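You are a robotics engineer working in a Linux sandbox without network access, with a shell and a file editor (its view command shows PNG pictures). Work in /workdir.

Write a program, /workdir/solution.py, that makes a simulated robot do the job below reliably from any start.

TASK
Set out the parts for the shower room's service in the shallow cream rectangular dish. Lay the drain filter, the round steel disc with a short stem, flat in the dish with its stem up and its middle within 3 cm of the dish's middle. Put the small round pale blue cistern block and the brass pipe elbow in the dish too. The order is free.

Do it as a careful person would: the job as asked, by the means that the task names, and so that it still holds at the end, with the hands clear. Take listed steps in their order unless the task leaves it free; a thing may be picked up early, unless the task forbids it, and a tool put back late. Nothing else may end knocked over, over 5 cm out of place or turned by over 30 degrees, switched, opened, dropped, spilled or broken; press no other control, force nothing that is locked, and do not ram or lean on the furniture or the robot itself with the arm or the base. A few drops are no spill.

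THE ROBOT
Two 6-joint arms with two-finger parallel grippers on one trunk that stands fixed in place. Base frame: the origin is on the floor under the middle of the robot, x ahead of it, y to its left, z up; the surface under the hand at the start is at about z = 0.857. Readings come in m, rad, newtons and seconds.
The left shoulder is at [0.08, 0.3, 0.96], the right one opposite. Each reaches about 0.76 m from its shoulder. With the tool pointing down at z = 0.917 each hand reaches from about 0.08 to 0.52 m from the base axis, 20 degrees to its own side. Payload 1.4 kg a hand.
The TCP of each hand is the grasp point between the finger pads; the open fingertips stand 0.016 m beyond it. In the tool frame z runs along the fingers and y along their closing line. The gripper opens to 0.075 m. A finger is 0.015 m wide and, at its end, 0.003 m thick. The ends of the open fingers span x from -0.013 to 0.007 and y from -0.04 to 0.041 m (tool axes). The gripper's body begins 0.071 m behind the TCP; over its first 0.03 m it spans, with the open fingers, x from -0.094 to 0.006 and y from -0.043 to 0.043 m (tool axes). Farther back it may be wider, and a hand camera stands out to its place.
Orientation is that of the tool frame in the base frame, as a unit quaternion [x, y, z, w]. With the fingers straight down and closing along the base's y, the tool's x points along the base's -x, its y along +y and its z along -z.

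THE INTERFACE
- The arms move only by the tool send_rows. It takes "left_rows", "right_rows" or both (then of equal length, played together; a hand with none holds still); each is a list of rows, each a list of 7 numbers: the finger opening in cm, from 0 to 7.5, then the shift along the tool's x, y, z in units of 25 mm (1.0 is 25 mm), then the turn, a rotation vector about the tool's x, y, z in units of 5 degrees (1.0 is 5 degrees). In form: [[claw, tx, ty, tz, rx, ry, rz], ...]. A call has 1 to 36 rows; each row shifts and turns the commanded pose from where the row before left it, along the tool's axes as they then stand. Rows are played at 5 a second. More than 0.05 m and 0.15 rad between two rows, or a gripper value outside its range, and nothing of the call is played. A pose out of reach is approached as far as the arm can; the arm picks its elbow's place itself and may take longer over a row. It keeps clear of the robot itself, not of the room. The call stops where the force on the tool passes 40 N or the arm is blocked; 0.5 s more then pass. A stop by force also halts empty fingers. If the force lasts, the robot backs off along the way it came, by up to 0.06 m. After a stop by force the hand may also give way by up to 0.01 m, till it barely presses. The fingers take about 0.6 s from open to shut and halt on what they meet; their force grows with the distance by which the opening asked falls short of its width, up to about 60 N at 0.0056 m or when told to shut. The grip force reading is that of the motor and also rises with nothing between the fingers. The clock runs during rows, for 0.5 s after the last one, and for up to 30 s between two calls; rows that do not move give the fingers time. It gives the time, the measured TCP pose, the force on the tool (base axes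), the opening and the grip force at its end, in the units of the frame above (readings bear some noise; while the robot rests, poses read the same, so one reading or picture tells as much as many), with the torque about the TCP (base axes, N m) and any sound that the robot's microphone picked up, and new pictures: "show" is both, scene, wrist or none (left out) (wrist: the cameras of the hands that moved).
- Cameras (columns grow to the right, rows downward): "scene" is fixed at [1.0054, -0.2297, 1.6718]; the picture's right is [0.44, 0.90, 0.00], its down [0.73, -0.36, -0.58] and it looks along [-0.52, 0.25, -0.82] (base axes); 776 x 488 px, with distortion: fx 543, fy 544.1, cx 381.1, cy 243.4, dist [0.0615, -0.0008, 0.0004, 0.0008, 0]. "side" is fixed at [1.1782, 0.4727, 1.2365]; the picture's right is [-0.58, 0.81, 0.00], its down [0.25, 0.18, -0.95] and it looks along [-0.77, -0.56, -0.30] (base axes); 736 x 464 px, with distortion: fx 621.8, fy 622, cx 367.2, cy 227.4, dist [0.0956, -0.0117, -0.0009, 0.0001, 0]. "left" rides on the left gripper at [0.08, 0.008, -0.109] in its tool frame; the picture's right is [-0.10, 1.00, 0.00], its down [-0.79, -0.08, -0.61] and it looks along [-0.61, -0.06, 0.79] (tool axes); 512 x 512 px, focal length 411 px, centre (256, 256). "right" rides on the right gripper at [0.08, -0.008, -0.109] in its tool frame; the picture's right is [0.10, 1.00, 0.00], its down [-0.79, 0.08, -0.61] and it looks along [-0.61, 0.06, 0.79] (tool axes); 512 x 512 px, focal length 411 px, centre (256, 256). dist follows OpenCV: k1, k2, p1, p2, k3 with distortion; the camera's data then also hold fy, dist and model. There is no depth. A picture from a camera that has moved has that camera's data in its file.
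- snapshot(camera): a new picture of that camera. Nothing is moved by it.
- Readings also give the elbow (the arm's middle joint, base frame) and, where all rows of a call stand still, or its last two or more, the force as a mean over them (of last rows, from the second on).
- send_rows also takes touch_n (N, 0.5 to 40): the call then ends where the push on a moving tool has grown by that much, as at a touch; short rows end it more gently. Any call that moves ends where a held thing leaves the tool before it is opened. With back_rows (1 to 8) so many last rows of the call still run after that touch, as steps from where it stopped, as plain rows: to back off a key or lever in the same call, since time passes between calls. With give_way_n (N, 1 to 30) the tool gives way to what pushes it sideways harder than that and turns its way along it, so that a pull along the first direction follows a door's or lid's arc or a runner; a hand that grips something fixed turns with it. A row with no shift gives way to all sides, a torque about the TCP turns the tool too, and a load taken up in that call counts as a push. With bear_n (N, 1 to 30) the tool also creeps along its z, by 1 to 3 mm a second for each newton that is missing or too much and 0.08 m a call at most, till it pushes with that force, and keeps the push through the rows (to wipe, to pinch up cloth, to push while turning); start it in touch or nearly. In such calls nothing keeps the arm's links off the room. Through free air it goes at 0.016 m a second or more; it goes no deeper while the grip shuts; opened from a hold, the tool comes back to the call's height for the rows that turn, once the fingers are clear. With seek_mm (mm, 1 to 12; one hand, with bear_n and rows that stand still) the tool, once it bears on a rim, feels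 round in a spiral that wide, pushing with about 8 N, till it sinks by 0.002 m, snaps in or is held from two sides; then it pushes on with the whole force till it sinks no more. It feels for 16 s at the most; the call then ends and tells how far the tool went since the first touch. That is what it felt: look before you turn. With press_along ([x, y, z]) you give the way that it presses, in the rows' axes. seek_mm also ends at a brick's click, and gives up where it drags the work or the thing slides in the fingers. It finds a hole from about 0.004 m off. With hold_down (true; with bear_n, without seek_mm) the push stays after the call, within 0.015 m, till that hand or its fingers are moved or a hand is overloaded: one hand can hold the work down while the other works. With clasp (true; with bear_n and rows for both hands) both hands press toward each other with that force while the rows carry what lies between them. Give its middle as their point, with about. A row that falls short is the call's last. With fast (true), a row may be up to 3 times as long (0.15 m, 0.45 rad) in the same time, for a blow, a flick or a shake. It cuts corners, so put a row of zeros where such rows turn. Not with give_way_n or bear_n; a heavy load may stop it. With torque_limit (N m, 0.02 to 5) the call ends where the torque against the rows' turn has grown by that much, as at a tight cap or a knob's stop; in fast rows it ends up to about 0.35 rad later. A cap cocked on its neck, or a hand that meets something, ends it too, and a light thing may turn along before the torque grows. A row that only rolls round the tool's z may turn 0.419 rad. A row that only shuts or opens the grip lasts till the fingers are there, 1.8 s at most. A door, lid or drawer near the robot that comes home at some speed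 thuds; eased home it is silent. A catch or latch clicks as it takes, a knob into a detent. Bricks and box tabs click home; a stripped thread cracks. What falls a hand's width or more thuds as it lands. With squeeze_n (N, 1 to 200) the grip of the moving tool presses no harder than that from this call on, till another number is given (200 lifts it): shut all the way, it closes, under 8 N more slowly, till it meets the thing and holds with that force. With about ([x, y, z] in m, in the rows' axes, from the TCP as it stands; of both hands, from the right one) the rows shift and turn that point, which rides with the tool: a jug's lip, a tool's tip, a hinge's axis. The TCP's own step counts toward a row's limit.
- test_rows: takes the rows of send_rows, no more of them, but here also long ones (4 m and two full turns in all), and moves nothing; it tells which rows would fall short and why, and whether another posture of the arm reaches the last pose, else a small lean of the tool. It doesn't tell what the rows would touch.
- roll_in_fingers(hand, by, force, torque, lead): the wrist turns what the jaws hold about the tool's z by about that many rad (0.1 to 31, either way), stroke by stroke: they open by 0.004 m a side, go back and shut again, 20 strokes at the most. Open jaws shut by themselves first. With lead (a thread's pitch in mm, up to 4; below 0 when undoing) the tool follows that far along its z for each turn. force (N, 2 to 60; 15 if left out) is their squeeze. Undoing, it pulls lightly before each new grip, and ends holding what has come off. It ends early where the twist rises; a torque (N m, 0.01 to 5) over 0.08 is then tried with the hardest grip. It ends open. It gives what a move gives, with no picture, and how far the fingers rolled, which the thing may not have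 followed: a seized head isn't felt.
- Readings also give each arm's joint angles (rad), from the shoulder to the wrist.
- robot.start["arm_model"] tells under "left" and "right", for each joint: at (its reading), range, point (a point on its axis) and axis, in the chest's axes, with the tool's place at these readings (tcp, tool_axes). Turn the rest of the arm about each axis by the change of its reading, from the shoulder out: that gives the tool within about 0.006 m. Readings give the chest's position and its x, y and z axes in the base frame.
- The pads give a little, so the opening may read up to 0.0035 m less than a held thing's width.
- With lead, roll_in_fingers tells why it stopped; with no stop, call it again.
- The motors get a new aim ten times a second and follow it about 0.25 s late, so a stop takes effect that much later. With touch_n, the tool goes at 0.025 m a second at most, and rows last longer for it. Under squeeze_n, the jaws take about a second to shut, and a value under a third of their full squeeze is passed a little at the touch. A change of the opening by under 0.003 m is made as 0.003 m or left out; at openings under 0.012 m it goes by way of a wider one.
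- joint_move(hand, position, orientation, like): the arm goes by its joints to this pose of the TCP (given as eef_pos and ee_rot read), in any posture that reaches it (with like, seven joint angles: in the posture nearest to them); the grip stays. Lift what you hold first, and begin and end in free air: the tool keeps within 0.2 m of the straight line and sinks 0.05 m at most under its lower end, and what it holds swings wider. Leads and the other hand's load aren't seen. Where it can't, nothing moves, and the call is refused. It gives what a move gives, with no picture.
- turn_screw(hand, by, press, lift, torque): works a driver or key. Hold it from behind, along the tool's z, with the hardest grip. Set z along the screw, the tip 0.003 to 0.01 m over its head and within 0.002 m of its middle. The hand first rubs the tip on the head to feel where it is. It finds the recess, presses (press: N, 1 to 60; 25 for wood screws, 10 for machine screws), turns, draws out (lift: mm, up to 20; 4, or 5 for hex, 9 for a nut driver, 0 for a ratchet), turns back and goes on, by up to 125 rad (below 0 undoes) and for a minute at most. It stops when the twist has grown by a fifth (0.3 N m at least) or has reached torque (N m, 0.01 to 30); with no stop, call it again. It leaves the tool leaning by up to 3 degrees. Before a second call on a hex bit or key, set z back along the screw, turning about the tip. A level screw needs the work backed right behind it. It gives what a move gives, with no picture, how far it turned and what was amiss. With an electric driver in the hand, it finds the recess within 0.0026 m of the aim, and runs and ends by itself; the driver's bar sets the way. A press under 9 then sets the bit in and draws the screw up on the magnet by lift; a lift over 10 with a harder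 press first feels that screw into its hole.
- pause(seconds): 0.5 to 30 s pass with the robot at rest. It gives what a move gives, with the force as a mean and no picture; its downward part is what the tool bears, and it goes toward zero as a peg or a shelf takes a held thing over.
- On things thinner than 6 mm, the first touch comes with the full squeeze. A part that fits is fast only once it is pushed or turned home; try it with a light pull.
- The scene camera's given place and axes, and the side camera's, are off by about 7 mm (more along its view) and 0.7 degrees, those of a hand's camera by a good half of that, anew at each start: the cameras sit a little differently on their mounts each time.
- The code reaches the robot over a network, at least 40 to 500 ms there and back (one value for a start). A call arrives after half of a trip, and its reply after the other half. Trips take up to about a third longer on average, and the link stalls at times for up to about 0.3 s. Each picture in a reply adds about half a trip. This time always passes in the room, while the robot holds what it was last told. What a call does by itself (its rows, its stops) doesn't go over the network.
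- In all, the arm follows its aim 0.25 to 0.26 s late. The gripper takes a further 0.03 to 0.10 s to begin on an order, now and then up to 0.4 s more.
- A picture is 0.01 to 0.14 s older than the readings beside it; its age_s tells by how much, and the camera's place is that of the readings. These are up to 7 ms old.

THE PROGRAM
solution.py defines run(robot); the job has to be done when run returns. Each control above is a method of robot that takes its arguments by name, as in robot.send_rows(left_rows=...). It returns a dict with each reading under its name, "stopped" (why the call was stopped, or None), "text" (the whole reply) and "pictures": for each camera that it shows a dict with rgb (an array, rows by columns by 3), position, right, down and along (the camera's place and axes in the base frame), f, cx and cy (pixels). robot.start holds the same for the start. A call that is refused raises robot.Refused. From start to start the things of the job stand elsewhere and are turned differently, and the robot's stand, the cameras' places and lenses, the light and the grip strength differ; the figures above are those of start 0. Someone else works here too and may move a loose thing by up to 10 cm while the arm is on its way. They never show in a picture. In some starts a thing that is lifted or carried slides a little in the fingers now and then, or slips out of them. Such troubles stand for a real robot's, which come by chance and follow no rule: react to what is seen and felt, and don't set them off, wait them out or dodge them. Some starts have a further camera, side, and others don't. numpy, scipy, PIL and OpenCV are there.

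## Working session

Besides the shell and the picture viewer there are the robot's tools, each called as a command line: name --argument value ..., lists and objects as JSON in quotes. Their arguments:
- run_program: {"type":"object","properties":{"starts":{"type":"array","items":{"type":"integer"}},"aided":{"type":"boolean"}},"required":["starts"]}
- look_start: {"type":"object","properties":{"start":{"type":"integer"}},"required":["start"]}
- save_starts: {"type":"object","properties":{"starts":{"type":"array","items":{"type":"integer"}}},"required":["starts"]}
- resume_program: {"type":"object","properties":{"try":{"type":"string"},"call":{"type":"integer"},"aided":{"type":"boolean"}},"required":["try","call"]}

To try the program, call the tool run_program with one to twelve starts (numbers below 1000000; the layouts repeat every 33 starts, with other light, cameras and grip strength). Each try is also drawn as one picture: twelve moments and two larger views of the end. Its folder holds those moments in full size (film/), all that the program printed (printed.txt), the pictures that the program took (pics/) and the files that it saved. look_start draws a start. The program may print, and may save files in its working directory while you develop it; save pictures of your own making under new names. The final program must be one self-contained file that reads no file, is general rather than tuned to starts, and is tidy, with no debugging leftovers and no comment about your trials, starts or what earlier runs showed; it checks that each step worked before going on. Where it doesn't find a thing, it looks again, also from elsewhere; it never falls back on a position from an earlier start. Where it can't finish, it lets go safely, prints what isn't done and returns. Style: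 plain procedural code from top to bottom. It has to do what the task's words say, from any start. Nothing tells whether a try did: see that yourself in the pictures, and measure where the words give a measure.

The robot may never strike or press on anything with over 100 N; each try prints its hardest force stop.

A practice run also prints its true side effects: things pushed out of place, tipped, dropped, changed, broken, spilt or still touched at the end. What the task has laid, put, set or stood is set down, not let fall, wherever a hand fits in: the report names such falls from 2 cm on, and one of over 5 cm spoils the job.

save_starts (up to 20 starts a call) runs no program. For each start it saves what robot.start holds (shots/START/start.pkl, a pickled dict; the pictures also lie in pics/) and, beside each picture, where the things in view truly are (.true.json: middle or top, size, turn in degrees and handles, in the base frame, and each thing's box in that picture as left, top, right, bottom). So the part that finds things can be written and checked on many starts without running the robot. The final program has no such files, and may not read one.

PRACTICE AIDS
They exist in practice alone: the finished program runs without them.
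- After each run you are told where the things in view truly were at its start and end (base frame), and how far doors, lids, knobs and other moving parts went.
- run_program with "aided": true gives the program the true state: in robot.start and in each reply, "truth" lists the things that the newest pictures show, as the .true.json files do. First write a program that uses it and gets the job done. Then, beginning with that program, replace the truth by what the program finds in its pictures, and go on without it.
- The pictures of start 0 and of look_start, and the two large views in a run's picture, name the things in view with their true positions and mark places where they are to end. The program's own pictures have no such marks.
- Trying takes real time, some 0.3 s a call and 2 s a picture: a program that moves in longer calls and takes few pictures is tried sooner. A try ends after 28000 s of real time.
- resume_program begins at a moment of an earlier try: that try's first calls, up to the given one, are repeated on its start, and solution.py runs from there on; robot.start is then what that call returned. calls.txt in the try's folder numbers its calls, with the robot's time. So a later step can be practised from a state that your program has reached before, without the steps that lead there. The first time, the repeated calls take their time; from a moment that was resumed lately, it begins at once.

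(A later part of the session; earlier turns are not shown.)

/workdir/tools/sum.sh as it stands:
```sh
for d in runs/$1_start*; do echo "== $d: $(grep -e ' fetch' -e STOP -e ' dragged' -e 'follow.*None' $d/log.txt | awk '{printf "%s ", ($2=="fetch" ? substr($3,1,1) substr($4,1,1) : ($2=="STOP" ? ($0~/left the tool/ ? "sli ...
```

run_program --starts '[99,100,101,102,103,105,106,107,108,109,110,111]' --aided true

```text
start 99: the program ran to its end; ended at 858 s after 293 calls; force stops 0; side effects: welcome tray tipped; loo block on the floor; hair trap on the floor; elbow on the floor; welcome tray on the floor; welcome tray was pushed out of place; picture: runs/022_start99/film.png
truly, at the start (base frame, m): drain hair trap middle [0.662, 0.261, 0.876], turned -14.0 degrees; cream welcome tray top [0.623, 0.015, 0.865], turned 81.0 degrees; cistern block middle [0.736, -0.2, 0.873], turned -92.0 degrees; cream welcome tray middle [0.623, 0.015, 0.871], turned 81.0 degrees; brass elbow middle [0.494, -0.264, 0.872], turned 107.0 degrees; sewing things drawer middle [0.608, -0.553, 0.685], slid to 0.0 (shut 0.0, open 0.304); rechargeable cell middle [0.775, -0.366, 0.872], turned -100.0 degrees; rechargeable cell middle [0.779, -0.329, 0.872], turned -99.0 degrees; rechargeable cell middle [0.782, -0.298, 0.872], turned -98.0 degrees; cell tray middle [0.818, -0.334, 0.87], turned -97.0 degrees; flat key middle [0.79, -0.449, 0.864], turned 103.0 degrees; spare soaps drawer middle [0.675, 0.025, 0.685], slid to 0.0 (shut 0.0, open 0.304); plain soap round middle [0.834, 0.238, 0.87], turned 83.0 degrees; wind-up torch middle [0.538, -0.725, 0.883], turned -77.0 degrees
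truly, at the end (base frame, m): drain hair trap middle [0.128, 0.277, 0.016], turned 53.0 degrees
truly, parts that move: sewing things drawer slides from 0 (shut) to 304 (open) mm: 0 at the start, 0 to 0 on the way, 0 at the end; spare soaps drawer slides from 0 (shut) to 304 (open) mm: 0 at the start, 0 to 0 on the way, 0 at the end; door keys drawer slides from 0 (shut) to 304 (open) mm: 0 at the start, 0 to 0 on the way, 0 at the end; cell test key slides from 0 (shut) to 3 (open) mm: -0 at the start, -0 to -0 on the way, -0 at the end; torch crank turns from -1e+06 (shut) to 1e+06 (open) degrees: -0 at the start, -0 to -0 on the way, -0 at the end; torch switch slides from 0 (shut) to 3 (open) mm: -0 at the start, -0 to -0 on the way, -0 at the end
Not done: the block wasn't seen lying in the dish as asked.

start 100: the program ran to its end; ended at 294 s after 141 calls; force stops 0; side effects: none; picture: runs/022_start100/film.png
truly, at the start (base frame, m): drain hair trap middle [0.615, 0.297, 0.869], turned 134.0 degrees; cream welcome tray top [0.588, 0.046, 0.858], turned -174.0 degrees; cistern block middle [0.728, -0.095, 0.866], turned -84.0 degrees; cream welcome tray middle [0.588, 0.046, 0.864], turned -174.0 degrees; brass elbow middle [0.729, -0.244, 0.865], turned 140.0 degrees; plain soap round middle [0.778, 0.33, 0.863], turned 93.0 degrees; spare soaps drawer middle [0.657, 0.094, 0.678], slid to 0.0 (shut 0.0, open 0.304); plain soap round middle [0.784, 0.21, 0.863], turned 93.0 degrees; plain soap round middle [0.796, 0.271, 0.863], turned 93.0 degrees; sewing things drawer middle [0.684, -0.487, 0.678], slid to 0.0 (shut 0.0, open 0.304); rechargeable cell middle [0.818, -0.276, 0.865], turned -91.0 degrees; rechargeable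 cell middle [0.816, -0.239, 0.865], turned -89.0 degrees; rechargeable cell middle [0.815, -0.207, 0.865], turned -89.0 degrees; travel bottle middle [0.823, 0.442, 0.902], turned 93.0 degrees
truly, at the end (base frame, m): drain hair trap middle [0.585, 0.041, 0.873], turned 117.0 degrees; cream welcome tray top [0.588, 0.046, 0.858], turned -174.0 degrees; cistern block middle [0.65, 0.027, 0.87], turned -62.0 degrees; cream welcome tray middle [0.588, 0.046, 0.864], turned -174.0 degrees; brass elbow middle [0.515, 0.03, 0.869], turned 150.0 degrees
truly, parts that move: spare soaps drawer slides from 0 (shut) to 304 (open) mm: 0 at the start, 0 to 0 on the way, 0 at the end; sewing things drawer slides from 0 (shut) to 304 (open) mm: 0 at the start, 0 to 0 on the way, 0 at the end; door keys drawer slides from 0 (shut) to 304 (open) mm: 0 at the start, 0 to 0 on the way, 0 at the end; cell test key slides from 0 (shut) to 3 (open) mm: -0 at the start, -0 to -0 on the way, -0 at the end

start 101: the program ran to its end; ended at 169 s after 85 calls; force stops 0; side effects: none; picture: runs/022_start101/film.png
truly, at the start (base frame, m): drain hair trap middle [0.701, 0.282, 0.881], turned 70.0 degrees; cream welcome tray top [0.66, -0.001, 0.87], turned 75.0 degrees; cistern block middle [0.751, -0.198, 0.878], turned -14.0 degrees; cream welcome tray middle [0.66, -0.001, 0.876], turned 75.0 degrees; brass elbow middle [0.597, -0.23, 0.877], turned -147.0 degrees; rechargeable cell middle [0.806, -0.343, 0.877], turned -96.0 degrees; rechargeable cell middle [0.8, -0.412, 0.877], turned -98.0 degrees; sewing things drawer middle [0.64, -0.604, 0.69], slid to 0.0 (shut 0.0, open 0.304); spare soaps drawer middle [0.687, -0.024, 0.69],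 slid to 0.0 (shut 0.0, open 0.304)
truly, at the end (base frame, m): drain hair trap middle [0.649, -0.01, 0.885], turned 46.0 degrees; cream welcome tray top [0.66, 0.0, 0.87], turned 75.0 degrees; cistern block middle [0.606, -0.051, 0.882], turned -26.0 degrees; cream welcome tray middle [0.66, 0.0, 0.876], turned 75.0 degrees; brass elbow middle [0.668, -0.068, 0.881], turned -155.0 degrees
truly, parts that move: sewing things drawer slides from 0 (shut) to 304 (open) mm: 0 at the start, 0 to 0 on the way, 0 at the end; spare soaps drawer slides from 0 (shut) to 304 (open) mm: 0 at the start, 0 to 0 on the way, 0 at the end; cell test key slides from 0 (shut) to 3 (open) mm: -0 at the start, -0 to -0 on the way, -0 at the end; door keys drawer slides from 0 (shut) to 304 (open) mm: 0 at the start, 0 to 0 on the way, 0 at the end

start 102: the program ran to its end; ended at 178 s after 84 calls; force stops 0; side effects: none; picture: runs/022_start102/film.png
truly, at the start (base frame, m): drain hair trap middle [0.624, 0.243, 0.874], turned -112.0 degrees; cream welcome tray top [0.567, 0.033, 0.863], turned 105.0 degrees; cistern block middle [0.726, -0.206, 0.871], turned 154.0 degrees; cream welcome tray middle [0.567, 0.033, 0.869], turned 105.0 degrees; brass elbow middle [0.564, -0.268, 0.87], turned -34.0 degrees; plain soap round middle [0.762, 0.272, 0.868], turned 94.0 degrees; plain soap round middle [0.781, 0.213, 0.868], turned 94.0 degrees; plain soap round middle [0.771, 0.152, 0.868], turned 94.0 degrees; travel bottle middle [0.803, 0.385, 0.907], turned 94.0 degrees; rechargeable cell middle [0.814, -0.264, 0.87], turned -87.0 degrees; rechargeable cell middle [0.817, -0.296, 0.87], turned -88.0 degrees; spare soaps drawer middle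 [0.647, 0.032, 0.683], slid to 0.0 (shut 0.0, open 0.304); travel bottle cap middle [0.803, 0.385, 0.952], turned 94.0 degrees; rechargeable cell middle [0.819, -0.333, 0.87], turned -89.0 degrees; spare cells drawer middle [0.602, 0.612, 0.683], slid to 0.0 (shut 0.0, open 0.304); travel bottle middle [0.798, 0.455, 0.907], turned 94.0 degrees
truly, at the end (base frame, m): drain hair trap middle [0.566, 0.037, 0.878], turned -134.0 degrees; cream welcome tray top [0.568, 0.033, 0.863], turned 105.0 degrees; cistern block middle [0.584, 0.103, 0.875], turned 175.0 degrees; cream welcome tray middle [0.568, 0.033, 0.869], turned 105.0 degrees; brass elbow middle [0.559, -0.047, 0.874], turned 61.0 degrees
truly, parts that move: spare soaps drawer slides from 0 (shut) to 304 (open) mm: 0 at the start, 0 to 0 on the way, 0 at the end; spare cells drawer slides from 0 (shut) to 304 (open) mm: 0 at the start, 0 to 0 on the way, 0 at the end; sewing things drawer slides from 0 (shut) to 304 (open) mm: 0 at the start, 0 to 0 on the way, 0 at the end; cell test key slides from 0 (shut) to 3 (open) mm: -0 at the start, -0 to -0 on the way, -0 at the end; door keys drawer slides from 0 (shut) to 304 (open) mm: 0 at the start, 0 to 0 on the way, 0 at the end

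start 103: the program ran to its end; ended at 179 s after 86 calls; force stops 0; side effects: none; picture: runs/022_start103/film.png
truly, at the start (base frame, m): drain hair trap middle [0.599, -0.231, 0.873], turned 134.0 degrees; cream welcome tray top [0.559, -0.419, 0.862], turned -30.0 degrees; cistern block middle [0.463, -0.631, 0.87], turned 118.0 degrees; cream welcome tray middle [0.559, -0.419, 0.868], turned -30.0 degrees; brass elbow middle [0.3, -0.595, 0.869], turned 15.0 degrees; spare soaps drawer middle [0.572, -0.391, 0.682], slid to 0.0 (shut 0.0, open 0.304); plain soap round middle [0.745, -0.387, 0.867], turned 52.0 degrees; card stand middle [0.696, -0.513, 0.869], turned 52.0 degrees; plain soap round middle [0.794, -0.349, 0.867], turned 52.0 degrees; plain soap round middle [0.819, -0.292, 0.867], turned 52.0 degrees; door keys drawer middle [0.572, -0.391, 0.51], slid to 0.0 (shut 0.0, open 0.304); cell tester middle [0.609, -0.674, 0.871], turned -139.0 degrees; rechargeable cell middle [0.496, -0.723, 0.869], turned -129.0 degrees
truly, at the end (base frame, m): drain hair trap middle [0.564, -0.407, 0.877], turned 113.0 degrees; cream welcome tray top [0.559, -0.419, 0.862], turned -30.0 degrees; cistern block middle [0.493, -0.387, 0.874], turned 155.0 degrees; cream welcome tray middle [0.559, -0.419, 0.868], turned -30.0 degrees; brass elbow middle [0.626, -0.453, 0.873], turned 67.0 degrees; spare soaps drawer middle [0.572, -0.391, 0.682], slid to 0.0 (shut 0.0, open 0.304)
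truly, parts that move: spare soaps drawer slides from 0 (shut) to 304 (open) mm: 0 at the start, 0 to 0 on the way, 0 at the end; door keys drawer slides from 0 (shut) to 304 (open) mm: 0 at the start, 0 to 0 on the way, 0 at the end; cell test key slides from 0 (shut) to 3 (open) mm: -0 at the start, -0 to -0 on the way, -0 at the end

start 105: the program ran to its end; ended at 201 s after 100 calls; force stops 0; side effects: none; picture: runs/022_start105/film.png
truly, at the start (base frame, m): drain hair trap middle [0.614, -0.205, 0.884], turned 130.0 degrees; cream welcome tray top [0.46, -0.389, 0.874], turned -97.0 degrees; cistern block middle [0.439, -0.616, 0.881], turned -163.0 degrees; cream welcome tray middle [0.46, -0.389, 0.879], turned -97.0 degrees; brass elbow middle [0.288, -0.538, 0.88], turned 176.0 degrees; spare soaps drawer middle [0.529, -0.415, 0.693], slid to 0.0 (shut 0.0, open 0.304); plain soap round middle [0.702, -0.416, 0.878], turned 50.0 degrees; card stand middle [0.648, -0.541, 0.88], turned 50.0 degrees; door keys drawer middle [0.529, -0.415, 0.521], slid to 0.0 (shut 0.0, open 0.304)
truly, at the end (base frame, m): drain hair trap middle [0.467, -0.395, 0.888], turned 104.0 degrees; cream welcome tray top [0.46, -0.389, 0.874], turned -97.0 degrees; cistern block middle [0.432, -0.46, 0.885], turned -134.0 degrees; cream welcome tray middle [0.46, -0.389, 0.879], turned -97.0 degrees; brass elbow middle [0.442, -0.329, 0.884], turned -97.0 degrees; spare soaps drawer middle [0.529, -0.415, 0.693], slid to 0.0 (shut 0.0, open 0.304); plain soap round middle [0.702, -0.416, 0.878], turned 50.0 degrees; card stand middle [0.648, -0.541, 0.88], turned 50.0 degrees; plain soap round middle [0.752, -0.38, 0.878], turned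 50.0 degrees
truly, parts that move: spare soaps drawer slides from 0 (shut) to 304 (open) mm: 0 at the start, 0 to 0 on the way, 0 at the end; door keys drawer slides from 0 (shut) to 304 (open) mm: 0 at the start, 0 to 0 on the way, 0 at the end; spare cells drawer slides from 0 (shut) to 304 (open) mm: 0 at the start, 0 to 0 on the way, 0 at the end; cell test key slides from 0 (shut) to 3 (open) mm: -0 at the start, -0 to -0 on the way, -0 at the end

start 106: the program ran to its end; ended at 222 s after 103 calls; force stops 0; side effects: none; picture: runs/022_start106/film.png
truly, at the start (base frame, m): drain hair trap middle [0.52, 0.302, 0.88], turned -94.0 degrees; cream welcome tray top [0.653, 0.014, 0.869], turned 160.0 degrees; cistern block middle [0.764, -0.199, 0.877], turned -176.0 degrees; cream welcome tray middle [0.653, 0.014, 0.875], turned 160.0 degrees; brass elbow middle [0.622, -0.179, 0.876], turned 140.0 degrees; spare cells drawer middle [0.603, 0.708, 0.689], slid to 0.0 (shut 0.0, open 0.304); sewing things drawer middle [0.715, -0.451, 0.689], slid to 0.0 (shut 0.0, open 0.304); alarm test key middle [0.534, 0.886, 0.901], slid to -0.0 (shut 0.0, open 0.003); smoke alarm middle [0.547, 0.901, 0.882], turned -94.0 degrees; rechargeable cell middle [0.839, -0.233, 0.876], turned -88.0 degrees
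truly, at the end (base frame, m): drain hair trap middle [0.651, 0.012, 0.884], turned -110.0 degrees; cream welcome tray top [0.653, 0.014, 0.869], turned 160.0 degrees; cistern block middle [0.7, -0.04, 0.881], turned -165.0 degrees; cream welcome tray middle [0.653, 0.014, 0.875], turned 160.0 degrees; brass elbow middle [0.577, 0.015, 0.88], turned 121.0 degrees
truly, parts that move: spare cells drawer slides from 0 (shut) to 304 (open) mm: 0 at the start, 0 to 0 on the way, 0 at the end; sewing things drawer slides from 0 (shut) to 304 (open) mm: 0 at the start, 0 to 0 on the way, 0 at the end; alarm test key slides from 0 (shut) to 3 (open) mm: -0 at the start, -0 to -0 on the way, -0 at the end; spare soaps drawer slides from 0 (shut) to 304 (open) mm: 0 at the start, 0 to 0 on the way, 0 at the end; cell test key slides from 0 (shut) to 3 (open) mm: -0 at the start, -0 to -0 on the way, -0 at the end; door keys drawer slides from 0 (shut) to 304 (open) mm: 0 at the start, 0 to 0 on the way, 0 at the end

start 107: the program ran to its end; ended at 215 s after 103 calls; force stops 0; side effects: none; picture: runs/022_start107/film.png
truly, at the start (base frame, m): drain hair trap middle [0.585, 0.242, 0.879], turned -121.0 degrees; cream welcome tray top [0.661, -0.003, 0.868], turned 14.0 degrees; cistern block middle [0.76, -0.181, 0.876], turned -153.0 degrees; cream welcome tray middle [0.661, -0.003, 0.874], turned 14.0 degrees; brass elbow middle [0.552, -0.214, 0.875], turned 175.0 degrees; plain soap round middle [0.777, 0.304, 0.873], turned 96.0 degrees; plain soap round middle [0.798, 0.246, 0.873], turned 96.0 degrees; plain soap round middle [0.789, 0.184, 0.873], turned 96.0 degrees; spare soaps drawer middle [0.669, 0.061, 0.688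], slid to 0.0 (shut 0.0, open 0.304); travel bottle middle [0.815, 0.418, 0.913], turned 96.0 degrees; spare cells drawer middle [0.607, 0.64, 0.688], slid to 0.0 (shut 0.0, open 0.304); sewing things drawer middle [0.73, -0.518, 0.688], slid to 0.0 (shut 0.0, open 0.304)
truly, at the end (base frame, m): drain hair trap middle [0.66, 0.002, 0.883], turned -141.0 degrees; cream welcome tray top [0.661, -0.003, 0.868], turned 14.0 degrees; cistern block middle [0.581, 0.011, 0.88], turned -97.0 degrees; cream welcome tray middle [0.661, -0.003, 0.874], turned 14.0 degrees; brass elbow middle [0.6, -0.049, 0.879], turned 178.0 degrees
truly, parts that move: spare soaps drawer slides from 0 (shut) to 304 (open) mm: 0 at the start, 0 to 0 on the way, 0 at the end; spare cells drawer slides from 0 (shut) to 304 (open) mm: 0 at the start, 0 to 0 on the way, 0 at the end; sewing things drawer slides from 0 (shut) to 304 (open) mm: 0 at the start, 0 to 0 on the way, 0 at the end; door keys drawer slides from 0 (shut) to 304 (open) mm: 0 at the start, 0 to 0 on the way, 0 at the end; cell test key slides from 0 (shut) to 3 (open) mm: -0 at the start, -0 to -0 on the way, -0 at the end

start 108: the program ran to its end; ended at 198 s after 97 calls; force stops 0; side effects: none; picture: runs/022_start108/film.png
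truly, at the start (base frame, m): drain hair trap middle [0.655, 0.241, 0.879], turned -165.0 degrees; cream welcome tray top [0.635, -0.089, 0.869], turned 109.0 degrees; cistern block middle [0.771, -0.273, 0.876], turned -81.0 degrees; cream welcome tray middle [0.635, -0.089, 0.874], turned 109.0 degrees; brass elbow middle [0.696, -0.377, 0.875], turned -101.0 degrees; spare cells drawer middle [0.626, 0.521, 0.689], slid to 0.0 (shut 0.0, open 0.304); plain soap round middle [0.785, 0.181, 0.873], turned 94.0 degrees; spare soaps drawer middle [0.67, -0.059, 0.689], slid to 0.0 (shut 0.0, open 0.304); travel bottle middle [0.822, 0.364, 0.913], turned 94.0 degrees; travel bottle middle [0.827, 0.294, 0.913], turned 94.0 degrees; alarm test key middle [0.56, 0.701, 0.901], slid to -0.0 (shut 0.0, open 0.003); travel bottle cap middle [0.822, 0.364, 0.957], turned 94.0 degrees; travel bottle cap middle [0.827, 0.294, 0.957], turned 94.0 degrees; travel bottle middle [0.816, 0.434, 0.913], turned 94.0 degrees; rechargeable cell middle [0.837, -0.355, 0.875], turned -87.0 degrees; travel bottle cap middle [0.816, 0.434, 0.957], turned 94.0 degrees
truly, at the end (base frame, m): drain hair trap middle [0.63, -0.088, 0.883], turned 156.0 degrees; cream welcome tray top [0.635, -0.089, 0.869], turned 109.0 degrees; cistern block middle [0.647, -0.023, 0.88], turned -64.0 degrees; cream welcome tray middle [0.635, -0.089, 0.874], turned 109.0 degrees; brass elbow middle [0.679, -0.149, 0.879], turned -70.0 degrees
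truly, parts that move: spare cells drawer slides from 0 (shut) to 304 (open) mm: 0 at the start, 0 to 0 on the way, 0 at the end; spare soaps drawer slides from 0 (shut) to 304 (open) mm: 0 at the start, 0 to 0 on the way, 0 at the end; alarm test key slides from 0 (shut) to 3 (open) mm: -0 at the start, -0 to -0 on the way, -0 at the end; cell test key slides from 0 (shut) to 3 (open) mm: -0 at the start, -0 to -0 on the way, -0 at the end; door keys drawer slides from 0 (shut) to 304 (open) mm: 0 at the start, 0 to 0 on the way, 0 at the end; sewing things drawer slides from 0 (shut) to 304 (open) mm: 0 at the start, 0 to 0 on the way, 0 at the end

start 109: the program ran to its end; ended at 165 s after 84 calls; force stops 0; side effects: none; picture: runs/022_start109/film.png
truly, at the start (base frame, m): drain hair trap middle [0.691, -0.139, 0.874], turned -121.0 degrees; cream welcome tray top [0.539, -0.378, 0.863], turned 46.0 degrees; cistern block middle [0.47, -0.61, 0.871], turned -73.0 degrees; cream welcome tray middle [0.539, -0.378, 0.869], turned 46.0 degrees; brass elbow middle [0.343, -0.505, 0.87], turned 131.0 degrees; spare soaps drawer middle [0.558, -0.394, 0.683], slid to 0.0 (shut 0.0, open 0.304); plain soap round middle [0.731, -0.395, 0.868], turned 50.0 degrees; card stand middle [0.678, -0.519, 0.87], turned 50.0 degrees; plain soap round middle [0.781, -0.358, 0.868], turned 50.0 degrees; plain soap round middle [0.808, -0.302, 0.868], turned 50.0 degrees; door keys drawer middle [0.558, -0.394, 0.51], slid to 0.0 (shut 0.0, open 0.304); cell tester middle [0.587, -0.678, 0.872], turned -141.0 degrees; rechargeable cell middle [0.472, -0.724, 0.87], turned -131.0 degrees; cell test key middle [0.583, -0.699, 0.887], slid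 to -0.0 (shut 0.0, open 0.003)
truly, at the end (base frame, m): drain hair trap middle [0.545, -0.374, 0.878], turned -146.0 degrees; cream welcome tray top [0.539, -0.378, 0.863], turned 46.0 degrees; cistern block middle [0.61, -0.344, 0.875], turned -39.0 degrees; cream welcome tray middle [0.539, -0.378, 0.869], turned 46.0 degrees; brass elbow middle [0.481, -0.41, 0.874], turned 145.0 degrees; spare soaps drawer middle [0.558, -0.394, 0.683], slid to 0.0 (shut 0.0, open 0.304); card stand middle [0.678, -0.519, 0.87], turned 50.0 degrees; plain soap round middle [0.731, -0.395, 0.868], turned 50.0 degrees
truly, parts that move: spare soaps drawer slides from 0 (shut) to 304 (open) mm: 0 at the start, 0 to 0 on the way, 0 at the end; door keys drawer slides from 0 (shut) to 304 (open) mm: 0 at the start, 0 to 0 on the way, 0 at the end; cell test key slides from 0 (shut) to 3 (open) mm: -0 at the start, -0 to -0 on the way, -0 at the end; spare cells drawer slides from 0 (shut) to 304 (open) mm: 0 at the start, 0 to 0 on the way, 0 at the end

start 110: the program ran to its end; ended at 297 s after 135 calls; force stops 0; side effects: none; picture: runs/022_start110/film.png
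truly, at the start (base frame, m): drain hair trap middle [0.551, 0.407, 0.866], turned -116.0 degrees; cream welcome tray top [0.599, 0.101, 0.855], turned 21.0 degrees; cistern block middle [0.741, -0.083, 0.863], turned 176.0 degrees; cream welcome tray middle [0.599, 0.101, 0.861], turned 21.0 degrees; brass elbow middle [0.686, -0.179, 0.862], turned 46.0 degrees; spare cells drawer middle [0.593, 0.693, 0.675], slid to 0.0 (shut 0.0, open 0.304); sewing things drawer middle [0.688, -0.467, 0.675], slid to 0.0 (shut 0.0, open 0.304); rechargeable cell middle [0.814, -0.251, 0.862], turned -89.0 degrees; rechargeable cell middle [0.811, -0.214, 0.862], turned -87.0 degrees; rechargeable cell middle [0.809, -0.183, 0.862], turned -87.0 degrees; wind-up torch middle [0.653, -0.649, 0.873], turned -65.0 degrees
truly, at the end (base frame, m): drain hair trap middle [0.598, 0.102, 0.87], turned -150.0 degrees; cream welcome tray top [0.599, 0.101, 0.855], turned 21.0 degrees; cistern block middle [0.515, 0.107, 0.867], turned -124.0 degrees; cream welcome tray middle [0.599, 0.101, 0.861], turned 21.0 degrees; brass elbow middle [0.537, 0.045, 0.866], turned 71.0 degrees
truly, parts that move: spare cells drawer slides from 0 (shut) to 304 (open) mm: 0 at the start, 0 to 0 on the way, 0 at the end; sewing things drawer slides from 0 (shut) to 304 (open) mm: 0 at the start, 0 to 0 on the way, 0 at the end; spare soaps drawer slides from 0 (shut) to 304 (open) mm: 0 at the start, 0 to 0 on the way, 0 at the end; cell test key slides from 0 (shut) to 3 (open) mm: -0 at the start, -0 to -0 on the way, -0 at the end; door keys drawer slides from 0 (shut) to 304 (open) mm: 0 at the start, 0 to 0 on the way, 0 at the end

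start 111: the program ran to its end; ended at 169 s after 86 calls; force stops 0; side effects: none; picture: runs/022_start111/film.png
truly, at the start (base frame, m): drain hair trap middle [0.58, 0.268, 0.873], turned 13.0 degrees; cream welcome tray top [0.602, 0.111, 0.862], turned -171.0 degrees; cistern block middle [0.728, -0.198, 0.87], turned -178.0 degrees; cream welcome tray middle [0.602, 0.111, 0.868], turned -171.0 degrees; brass elbow middle [0.562, -0.233, 0.869], turned -87.0 degrees; sewing things drawer middle [0.639, -0.535, 0.682], slid to 0.0 (shut 0.0, open 0.304); rechargeable cell middle [0.793, -0.3, 0.869], turned -94.0 degrees; rechargeable cell middle [0.792, -0.337, 0.869], turned -96.0 degrees; rechargeable cell middle [0.795, -0.268, 0.869], turned -94.0 degrees; plain soap round middle [0.807, 0.27, 0.867], turned 87.0 degrees; spare soaps drawer middle [0.664, 0.046, 0.682], slid to 0.0 (shut 0.0, open 0.304); plain soap round middle [0.802, 0.15, 0.867], turned 87.0 degrees; plain soap round middle [0.82, 0.21, 0.867], turned 87.0 degrees; cell tray middle [0.832, -0.301, 0.867], turned -93.0 degrees; flat key middle [0.813, -0.418, 0.862], turned 107.0 degrees; torch switch middle [0.55, -0.722, 0.903], slid to -0.0 (shut 0.0, open 0.003)
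truly, at the end (base frame, m): drain hair trap middle [0.605, 0.119, 0.877], turned -2.0 degrees; cream welcome tray top [0.602, 0.111, 0.862], turned -171.0 degrees; cistern block middle [0.534, 0.142, 0.874], turned -101.0 degrees; cream welcome tray middle [0.602, 0.111, 0.868], turned -171.0 degrees; brass elbow middle [0.531, 0.082, 0.873], turned -63.0 degrees
truly, parts that move: sewing things drawer slides from 0 (shut) to 304 (open) mm: 0 at the start, 0 to 0 on the way, 0 at the end; spare soaps drawer slides from 0 (shut) to 304 (open) mm: 0 at the start, 0 to 0 on the way, 0 at the end; torch switch slides from 0 (shut) to 3 (open) mm: -0 at the start, -0 to -0 on the way, -0 at the end; cell test key slides from 0 (shut) to 3 (open) mm: -0 at the start, -0 to -0 on the way, -0 at the end; door keys drawer slides from 0 (shut) to 304 (open) mm: 0 at the start, 0 to 0 on the way, 0 at the end
```

```bash
cd /workdir && sh tools/sum.sh 022; grep -v -e '   move' -e '   down' runs/022_start99/log.txt | cut -c1-170 | head -150
```

```text
== runs/022_start100: fl follow fl er slip er br slip br 
294 TRUTH OK filter 4,5 h4 tilt0 | elbow 74,8 h2 tilt0 | block -60,25 h4 tilt0 294 END {'filter', 'block', 'elbow'} 
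== runs/022_start101: fl er br 
169 TRUTH OK filter -13,8 h4 tilt0 | elbow -64,-25 h3 tilt0 | block -63,39 h4 tilt0 169 END {'elbow', 'filter', 'block'} 
== runs/022_start102: fl er br 
178 TRUTH OK filter 4,1 h4 tilt0 | elbow -75,29 h2 tilt0 | block 63,-34 h4 tilt0 178 END {'elbow', 'filter', 'block'} 
== runs/022_start103: fr er br 
178 TRUTH OK filter -2,13 h4 tilt0 | elbow 75,4 h3 tilt0 | block -73,-5 h4 tilt0 178 END {'block', 'filter', 'elbow'} 
== runs/022_start105: fr er slip er br reach 
201 TRUTH OK filter 5,8 h4 tilt0 | elbow -57,-25 h3 tilt0 | block 74,-19 h4 tilt0 201 END {'elbow', 'block', 'filter'} 
== runs/022_start106: fl follow fl er br 
221 TRUTH OK filter 1,3 h4 tilt0 | elbow 72,25 h2 tilt0 | block -63,35 h4 tilt0 221 END {'elbow', 'block', 'filter'} 
== runs/022_start107: fl er br dragged br 
215 TRUTH OK filter 0,5 h4 tilt0 | elbow -70,-30 h3 tilt0 | block -74,33 h4 tilt0 215 END {'elbow', 'block', 'filter'} 
== runs/022_start108: fl er follow er br 
198 TRUTH OK filter 3,4 h4 tilt0 | elbow -71,-22 h3 tilt0 | block 58,-33 h4 tilt0 198 END {'filter', 'elbow', 'block'} 
== runs/022_start109: fr er br 
165 TRUTH OK filter 7,-2 h4 tilt0 | elbow -63,19 h2 tilt0 | block 74,-27 h4 tilt0 165 END {'block', 'filter', 'elbow'} 
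== runs/022_start110: fl er br follow br dragged br 
297 TRUTH OK filter -1,1 h4 tilt0 | elbow -78,-30 h2 tilt0 | block -76,36 h4 tilt0 297 END {'block', 'filter', 'elbow'} 
== runs/022_start111: fl er br 
168 TRUTH OK filter -4,-7 h4 tilt0 | elbow 75,18 h3 tilt0 | block 62,-41 h4 tilt0 168 END {'filter', 'block', 'elbow'} 
== runs/022_start99: fl er br slip br slip br br bl bl 
850 TRUTH FAIL filter -341,-6 h-25 tilt138 | elbow -52,-382 h-9 tilt90 | block -112,-305 h-5 tilt90 850 END {'elbow', 'filter'} 
7   see 0 filter [0.666 0.264 0.862] 0.73
7   see 1 elbow [ 0.502 -0.253  0.873] 0.46
7   see 2 block [ 0.743 -0.191  0.875] 0.75
7  grasp left filter cost 0.0 az 0.0 tilt 40.0 hi 0.0 sh 0.0 open 0.046 grip 9 spare 0.032
7  release left filter cost 0.3 spot [-0.    -0.     0.004] swing 0.0 nod 3.0 spare 0.017
7  grasp right filter cost 401.2 az 0.0 tilt 58.0 hi 0.002 sh 0.006 open 0.046 grip 9 spare -0.112
7  release right filter cost 0.3 spot [-0.    -0.     0.004] swing 0.0 nod -3.0 spare 0.047
7 fetch filter left
19  dishcheck [-1. -2.  0.] 0.86 0.86
19   see 3 dish [0.629 0.001 0.884] 0.44
19  dish left shift [10.6 16.4 -8.9] twist [ 0.   4.4 -0. ]
25   see 4 filter [0.674 0.277 0.861] 0.68
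25  grasp left filter cost 0.0 az -0.0 tilt 40.0 hi 0.0 sh 0.0 open 0.046 grip 9 spare 0.05
27   see 5 filter [0.671 0.279 0.865] 0.67
27  follow filter [-3.2  1.4  3.7] 
35  closed 0.0109 27.7
37  release left filter cost 0.0 spot [-0.    -0.     0.004] swing 0.0 nod 0.0 spare 0.022
42  dishcheck [-1. -2.  0.] 0.66 0.67
53  dishcheck [-1. -2.  0.] 0.83 0.85
53   see 6 dish [0.63  0.022 0.864] 0.51
53  dish left shift [ 10.4  16.4 -10.9] twist [-0.2  4.4  0.1]
53   see 7 filter [0.627 0.019 0.866] 0.65
53  lies filter [-2.5  3.5  5.1] tilt 1.0
59   see 8 elbow [ 0.502 -0.254  0.873] 0.45
59   see 9 block [ 0.743 -0.191  0.875] 0.75
59  grasp left elbow cost 5.4 az -10.0 tilt 54.0 hi 0.002 sh 0.003 open 0.075 grip 5 spare 0.004
59  release left elbow cost 0.6 spot [-0.072 -0.027  0.004] swing 0.0 nod -3.0 spare 0.025
59  grasp right elbow cost 0.0 az 11.0 tilt 40.0 hi 0.0 sh 0.0 open 0.074 grip 0 spare 0.138
59  release right elbow cost 1.8 spot [-0.072 -0.027  0.004] swing 10.0 nod 3.0 spare 0.021
59 fetch elbow right
72  dishcheck [-1. -2.  0.] 0.86 0.86
72   see 10 dish [0.625 0.011 0.865] 0.66
72  dish right shift [ 5.4 12.7 -1.5] twist [ 0.3  0.4 -0.2]
72   see 11 filter [0.623 0.017 0.869] 0.62
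72  lies filter [-5.2  4.1  4.9] tilt 0.6
78   see 12 elbow [ 0.496 -0.257  0.87 ] 0.65
78  grasp right elbow cost 0.0 az 11.0 tilt 40.0 hi 0.0 sh 0.0 open 0.074 grip 0 spare 0.129
83   see 13 elbow [ 0.498 -0.254  0.869] 0.66
83  follow elbow [ 1.7  3.1 -1.2] 
91  closed 0.0437 28.8
92  release right elbow cost 2.1 spot [-0.072 -0.027  0.004] swing 30.0 nod 3.0 spare 0.016
97  dishcheck [1. 5. 0.] 0.78 0.77
107  dishcheck [-1. -2.  0.] 0.85 0.85
107   see 14 dish [0.632 0.021 0.863] 0.64
107  dish right shift [ 3.8 13.1 -1.7] twist [ 0.1  0.3 -0.1]
107   see 15 elbow [ 0.637 -0.061  0.878] 0.67
107   see 16 filter [0.627 0.019 0.866] 0.65
107  lies filter [-4.1  3.3  4.8] tilt 0.4
107  lies elbow [-79.4 -24.5  14.8] tilt 0.2
117   see 17 block [ 0.743 -0.191  0.875] 0.75
117  grasp left block cost 438.0 az 0.0 tilt 58.0 hi 0.006 sh 0.006 open 0.068 grip 9 spare -0.114
117  release left block cost 0.2 spot [ 0.066 -0.027  0.004] swing 10.0 nod -3.0 spare 0.073
117  grasp right block cost 2.3 az 0.0 tilt 54.0 hi 0.006 sh 0.003 open 0.068 grip 9 spare 0.014
117  release right block cost 0.3 spot [-0.066  0.036  0.004] swing -20.0 nod 0.0 spare 0.111
117 fetch block right
125  dishcheck [-1. -2.  0.] 0.85 0.85
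125   see 18 dish [0.628 0.022 0.861] 0.69
125  dish right shift [ 4.8 12.6 -0.6] twist [ 0.1  0.1 -0.1]
125   see 19 elbow [ 0.637 -0.061  0.878] 0.67
125   see 20 filter [0.627 0.019 0.866] 0.64
125  lies filter [-4.1  3.3  4.8] tilt 0.4
125  lies elbow [-79.3 -24.4  14.8] tilt 0.2
133   see 21 block [ 0.74  -0.191  0.874] 0.81
133  grasp right block cost 1.8 az 0.0 tilt 52.0 hi 0.0 sh 0.003 open 0.068 grip 9 spare 0.011
136   see 22 block [ 0.74  -0.187  0.874] 0.77
136  follow block [0.5 4.2 0.4] 
144  closed 0.0331 25.7
146  release right block cost 0.8 spot [-0.066  0.036  0.004] swing -30.0 nod -6.0 spare 0.072
150 STOP stopped in row 9 (right hand): the held thing left the tool; the commanded pose is now the measured one clock: 149.8 left_eef_pos: [0.3186, 0.2848, 1.0432] left_
154  dishcheck [ 1.  2. -0.] 0.83 0.82
154   see 23 dish [0.63  0.023 0.864] 0.67
154  dish right shift [ 5.4 11.9 -1.7] twist [ 0.2  0.3 -0.1]
154   see 24 elbow [ 0.638 -0.061  0.878] 0.67
154   see 25 filter [0.627 0.019 0.866] 0.67
154   see 26 block [ 0.701 -0.085  0.846] 0.47
154   see 27 block [ 0.617 -0.013  0.897] 0.36
154   see 28 block [0.583 0.007 0.899] 0.35
154   see 29 block [ 0.603 -0.021  0.907] 0.35
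163  dishcheck [-1. -2.  0.] 0.82 0.82
163   see 30 dish [0.633 0.018 0.859] 0.62
163  dish right shift [ 1.  15.3 -0.8] twist [ 0.4 -0.5 -0.3]
163   see 31 elbow [ 0.636 -0.061  0.878] 0.72
163   see 32 filter [0.628 0.021 0.865] 0.61
163   see 33 block [0.587 0.029 0.85 ] 0.27
163   see 34 block [0.614 0.031 0.863] 0.34
163   see 35 block [0.656 0.023 0.85 ] 0.4
163   see 36 block [0.681 0.068 0.888] 0.22
174  dishcheck [ 1.  2. -0.] 0.83 0.82
174   see 37 dish [0.627 0.025 0.868] 0.56
174  dish right shift [ 7.3 13.8 -2.2] twist [ 0.7  1.  -0.5]
174   see 38 elbow [ 0.632 -0.059  0.882] 0.58
174   see 39 filter [0.624 0.019 0.868] 0.64
174   see 40 block [ 0.621 -0.087  0.879] 0.45
174   see 41 block [0.621 0.041 0.852] 0.32
174   see 42 block [ 0.664 -0.096  0.853] 0.33
174   see 43 block [0.619 0.04  0.853] 0.32
174  lies filter [-4.1  4.3  5.1] tilt 1.0
174  lies elbow [-78.7 -25.3  14.8] tilt 0.2
185   see 44 block [ 0.639 -0.095  0.875] -1.0
185  grasp left block cost 12.9 az 0.0 tilt 56.0 hi 0.006 sh 0.0 open 0.068 grip 9 spare 0.015
185  release left block cost 0.2 spot [ 0.054 -0.036  0.004] swing 0.0 nod -3.0 spare 0.053
185  grasp right block cost 4.2 az 40.0 tilt 54.0 hi 0.006 sh 0.0 open 0.068 grip 14 spare 0.047
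185  release right block cost 0.3 spot [-0.066  0.036  0.004] swing -20.0 nod 0.0 spare 0.115
185 fetch block right
193  dishcheck [-1. -2.  0.] 0.83 0.83
193   see 45 dish [0.632 0.021 0.859] 0.68
193  dish right shift [ 4.7 12.7 -0.1] twist [ 0.2  0.3 -0.2]
193   see 46 elbow [ 0.637 -0.061  0.878] 0.68
193   see 47 filter [0.627 0.02  0.866] 0.64
193   see 48 block [0.585 0.009 0.897] 0.37
193   see 49 block [ 0.697 -0.085  0.849] 0.4
193   see 50 block [ 0.622 -0.011  0.892] 0.34
193   see 51 block [ 0.608 -0.019  0.904] 0.35
202  dishcheck [1. 2. 0.] 0.82 0.82
202   see 52 dish [0.631 0.019 0.86 ] 0.69
202  dish right shift [ 1.6 14.7  0.8] twist [ 0.3 -0.4 -0.3]
202   see 53 elbow [ 0.635 -0.063  0.88 ] 0.72
202   see 54 filter [0.628 0.02  0.866] 0.61
202   see 55 block [0.58  0.024 0.851] 0.3
202   see 56 block [ 0.622 -0.017  0.876] 0.3
202   see 57 block [0.576 0.083 0.893] 0.29
202   see 58 block [0.566 0.025 0.898] 0.29
211  dishcheck [-1. -2.  0.] 0.82 0.82
211   see 59 dish [0.628 0.024 0.869] 0.57
211  dish right shift [ 7.1 14.  -2.4] twist [ 0.7  0.9 -0.6]
211   see 60 elbow [ 0.633 -0.06   0.88 ] 0.56
211   see 61 filter [0.627 0.019 0.867] 0.57
211   see 62 block [ 0.564 -0.07   0.859] 0.35
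211   see 63 block [ 0.662 -0.096  0.867] 0.47
211   see 64 block [0.623 0.042 0.851] 0.32
211  lies filter [-3.7  3.4  5.2] tilt 1.1
211  lies elbow [-79.3 -24.7  14.8] tilt 0.1
220   see 65 block [ 0.669 -0.122  0.869] 0.72
220  grasp right block cost 2.3 az 8.0 tilt 40.0 hi 0.0 sh 0.0 open 0.068 grip 10 spare 0.019
223   see 66 block [ 0.666 -0.118  0.871] 0.72
223  follow block [-2.3  4.5  2. ] 
236 STOP stopped in row 1 (right hand): the held thing left the tool; the commanded pose is now the measured one clock: 235.7 left_eef_pos: [0.3186, 0.2846, 1.0432] left_
236  closed 0.0027 30.2
241  dishcheck [-88. -79.   0.] 0.79 0.11
244  dishcheck [ 0.  0. -0.] 0.87 0.87
244   see 67 dish [ 0.543 -0.064  0.855] 0.69
244  dish right shift [ 3.6 14.7  0.9] twist [-0.  -0.8 -0.2]
244   see 68 elbow [ 0.594 -0.117  0.879] 0.73
244   see 69 filter [ 0.557 -0.04   0.866] 0.61
244   see 70 block [ 0.571 -0.166  0.84 ] 0.35
244   see 71 block [ 0.673 -0.113  0.842] 0.4
244   see 72 block [ 0.564 -0.06   0.867] 0.28
244   see 73 block [0.446 0.012 0.872] 0.29
253  dishcheck [ 0.  0. -0.] 0.87 0.86
253   see 74 dish [ 0.543 -0.054  0.868] 0.6
```

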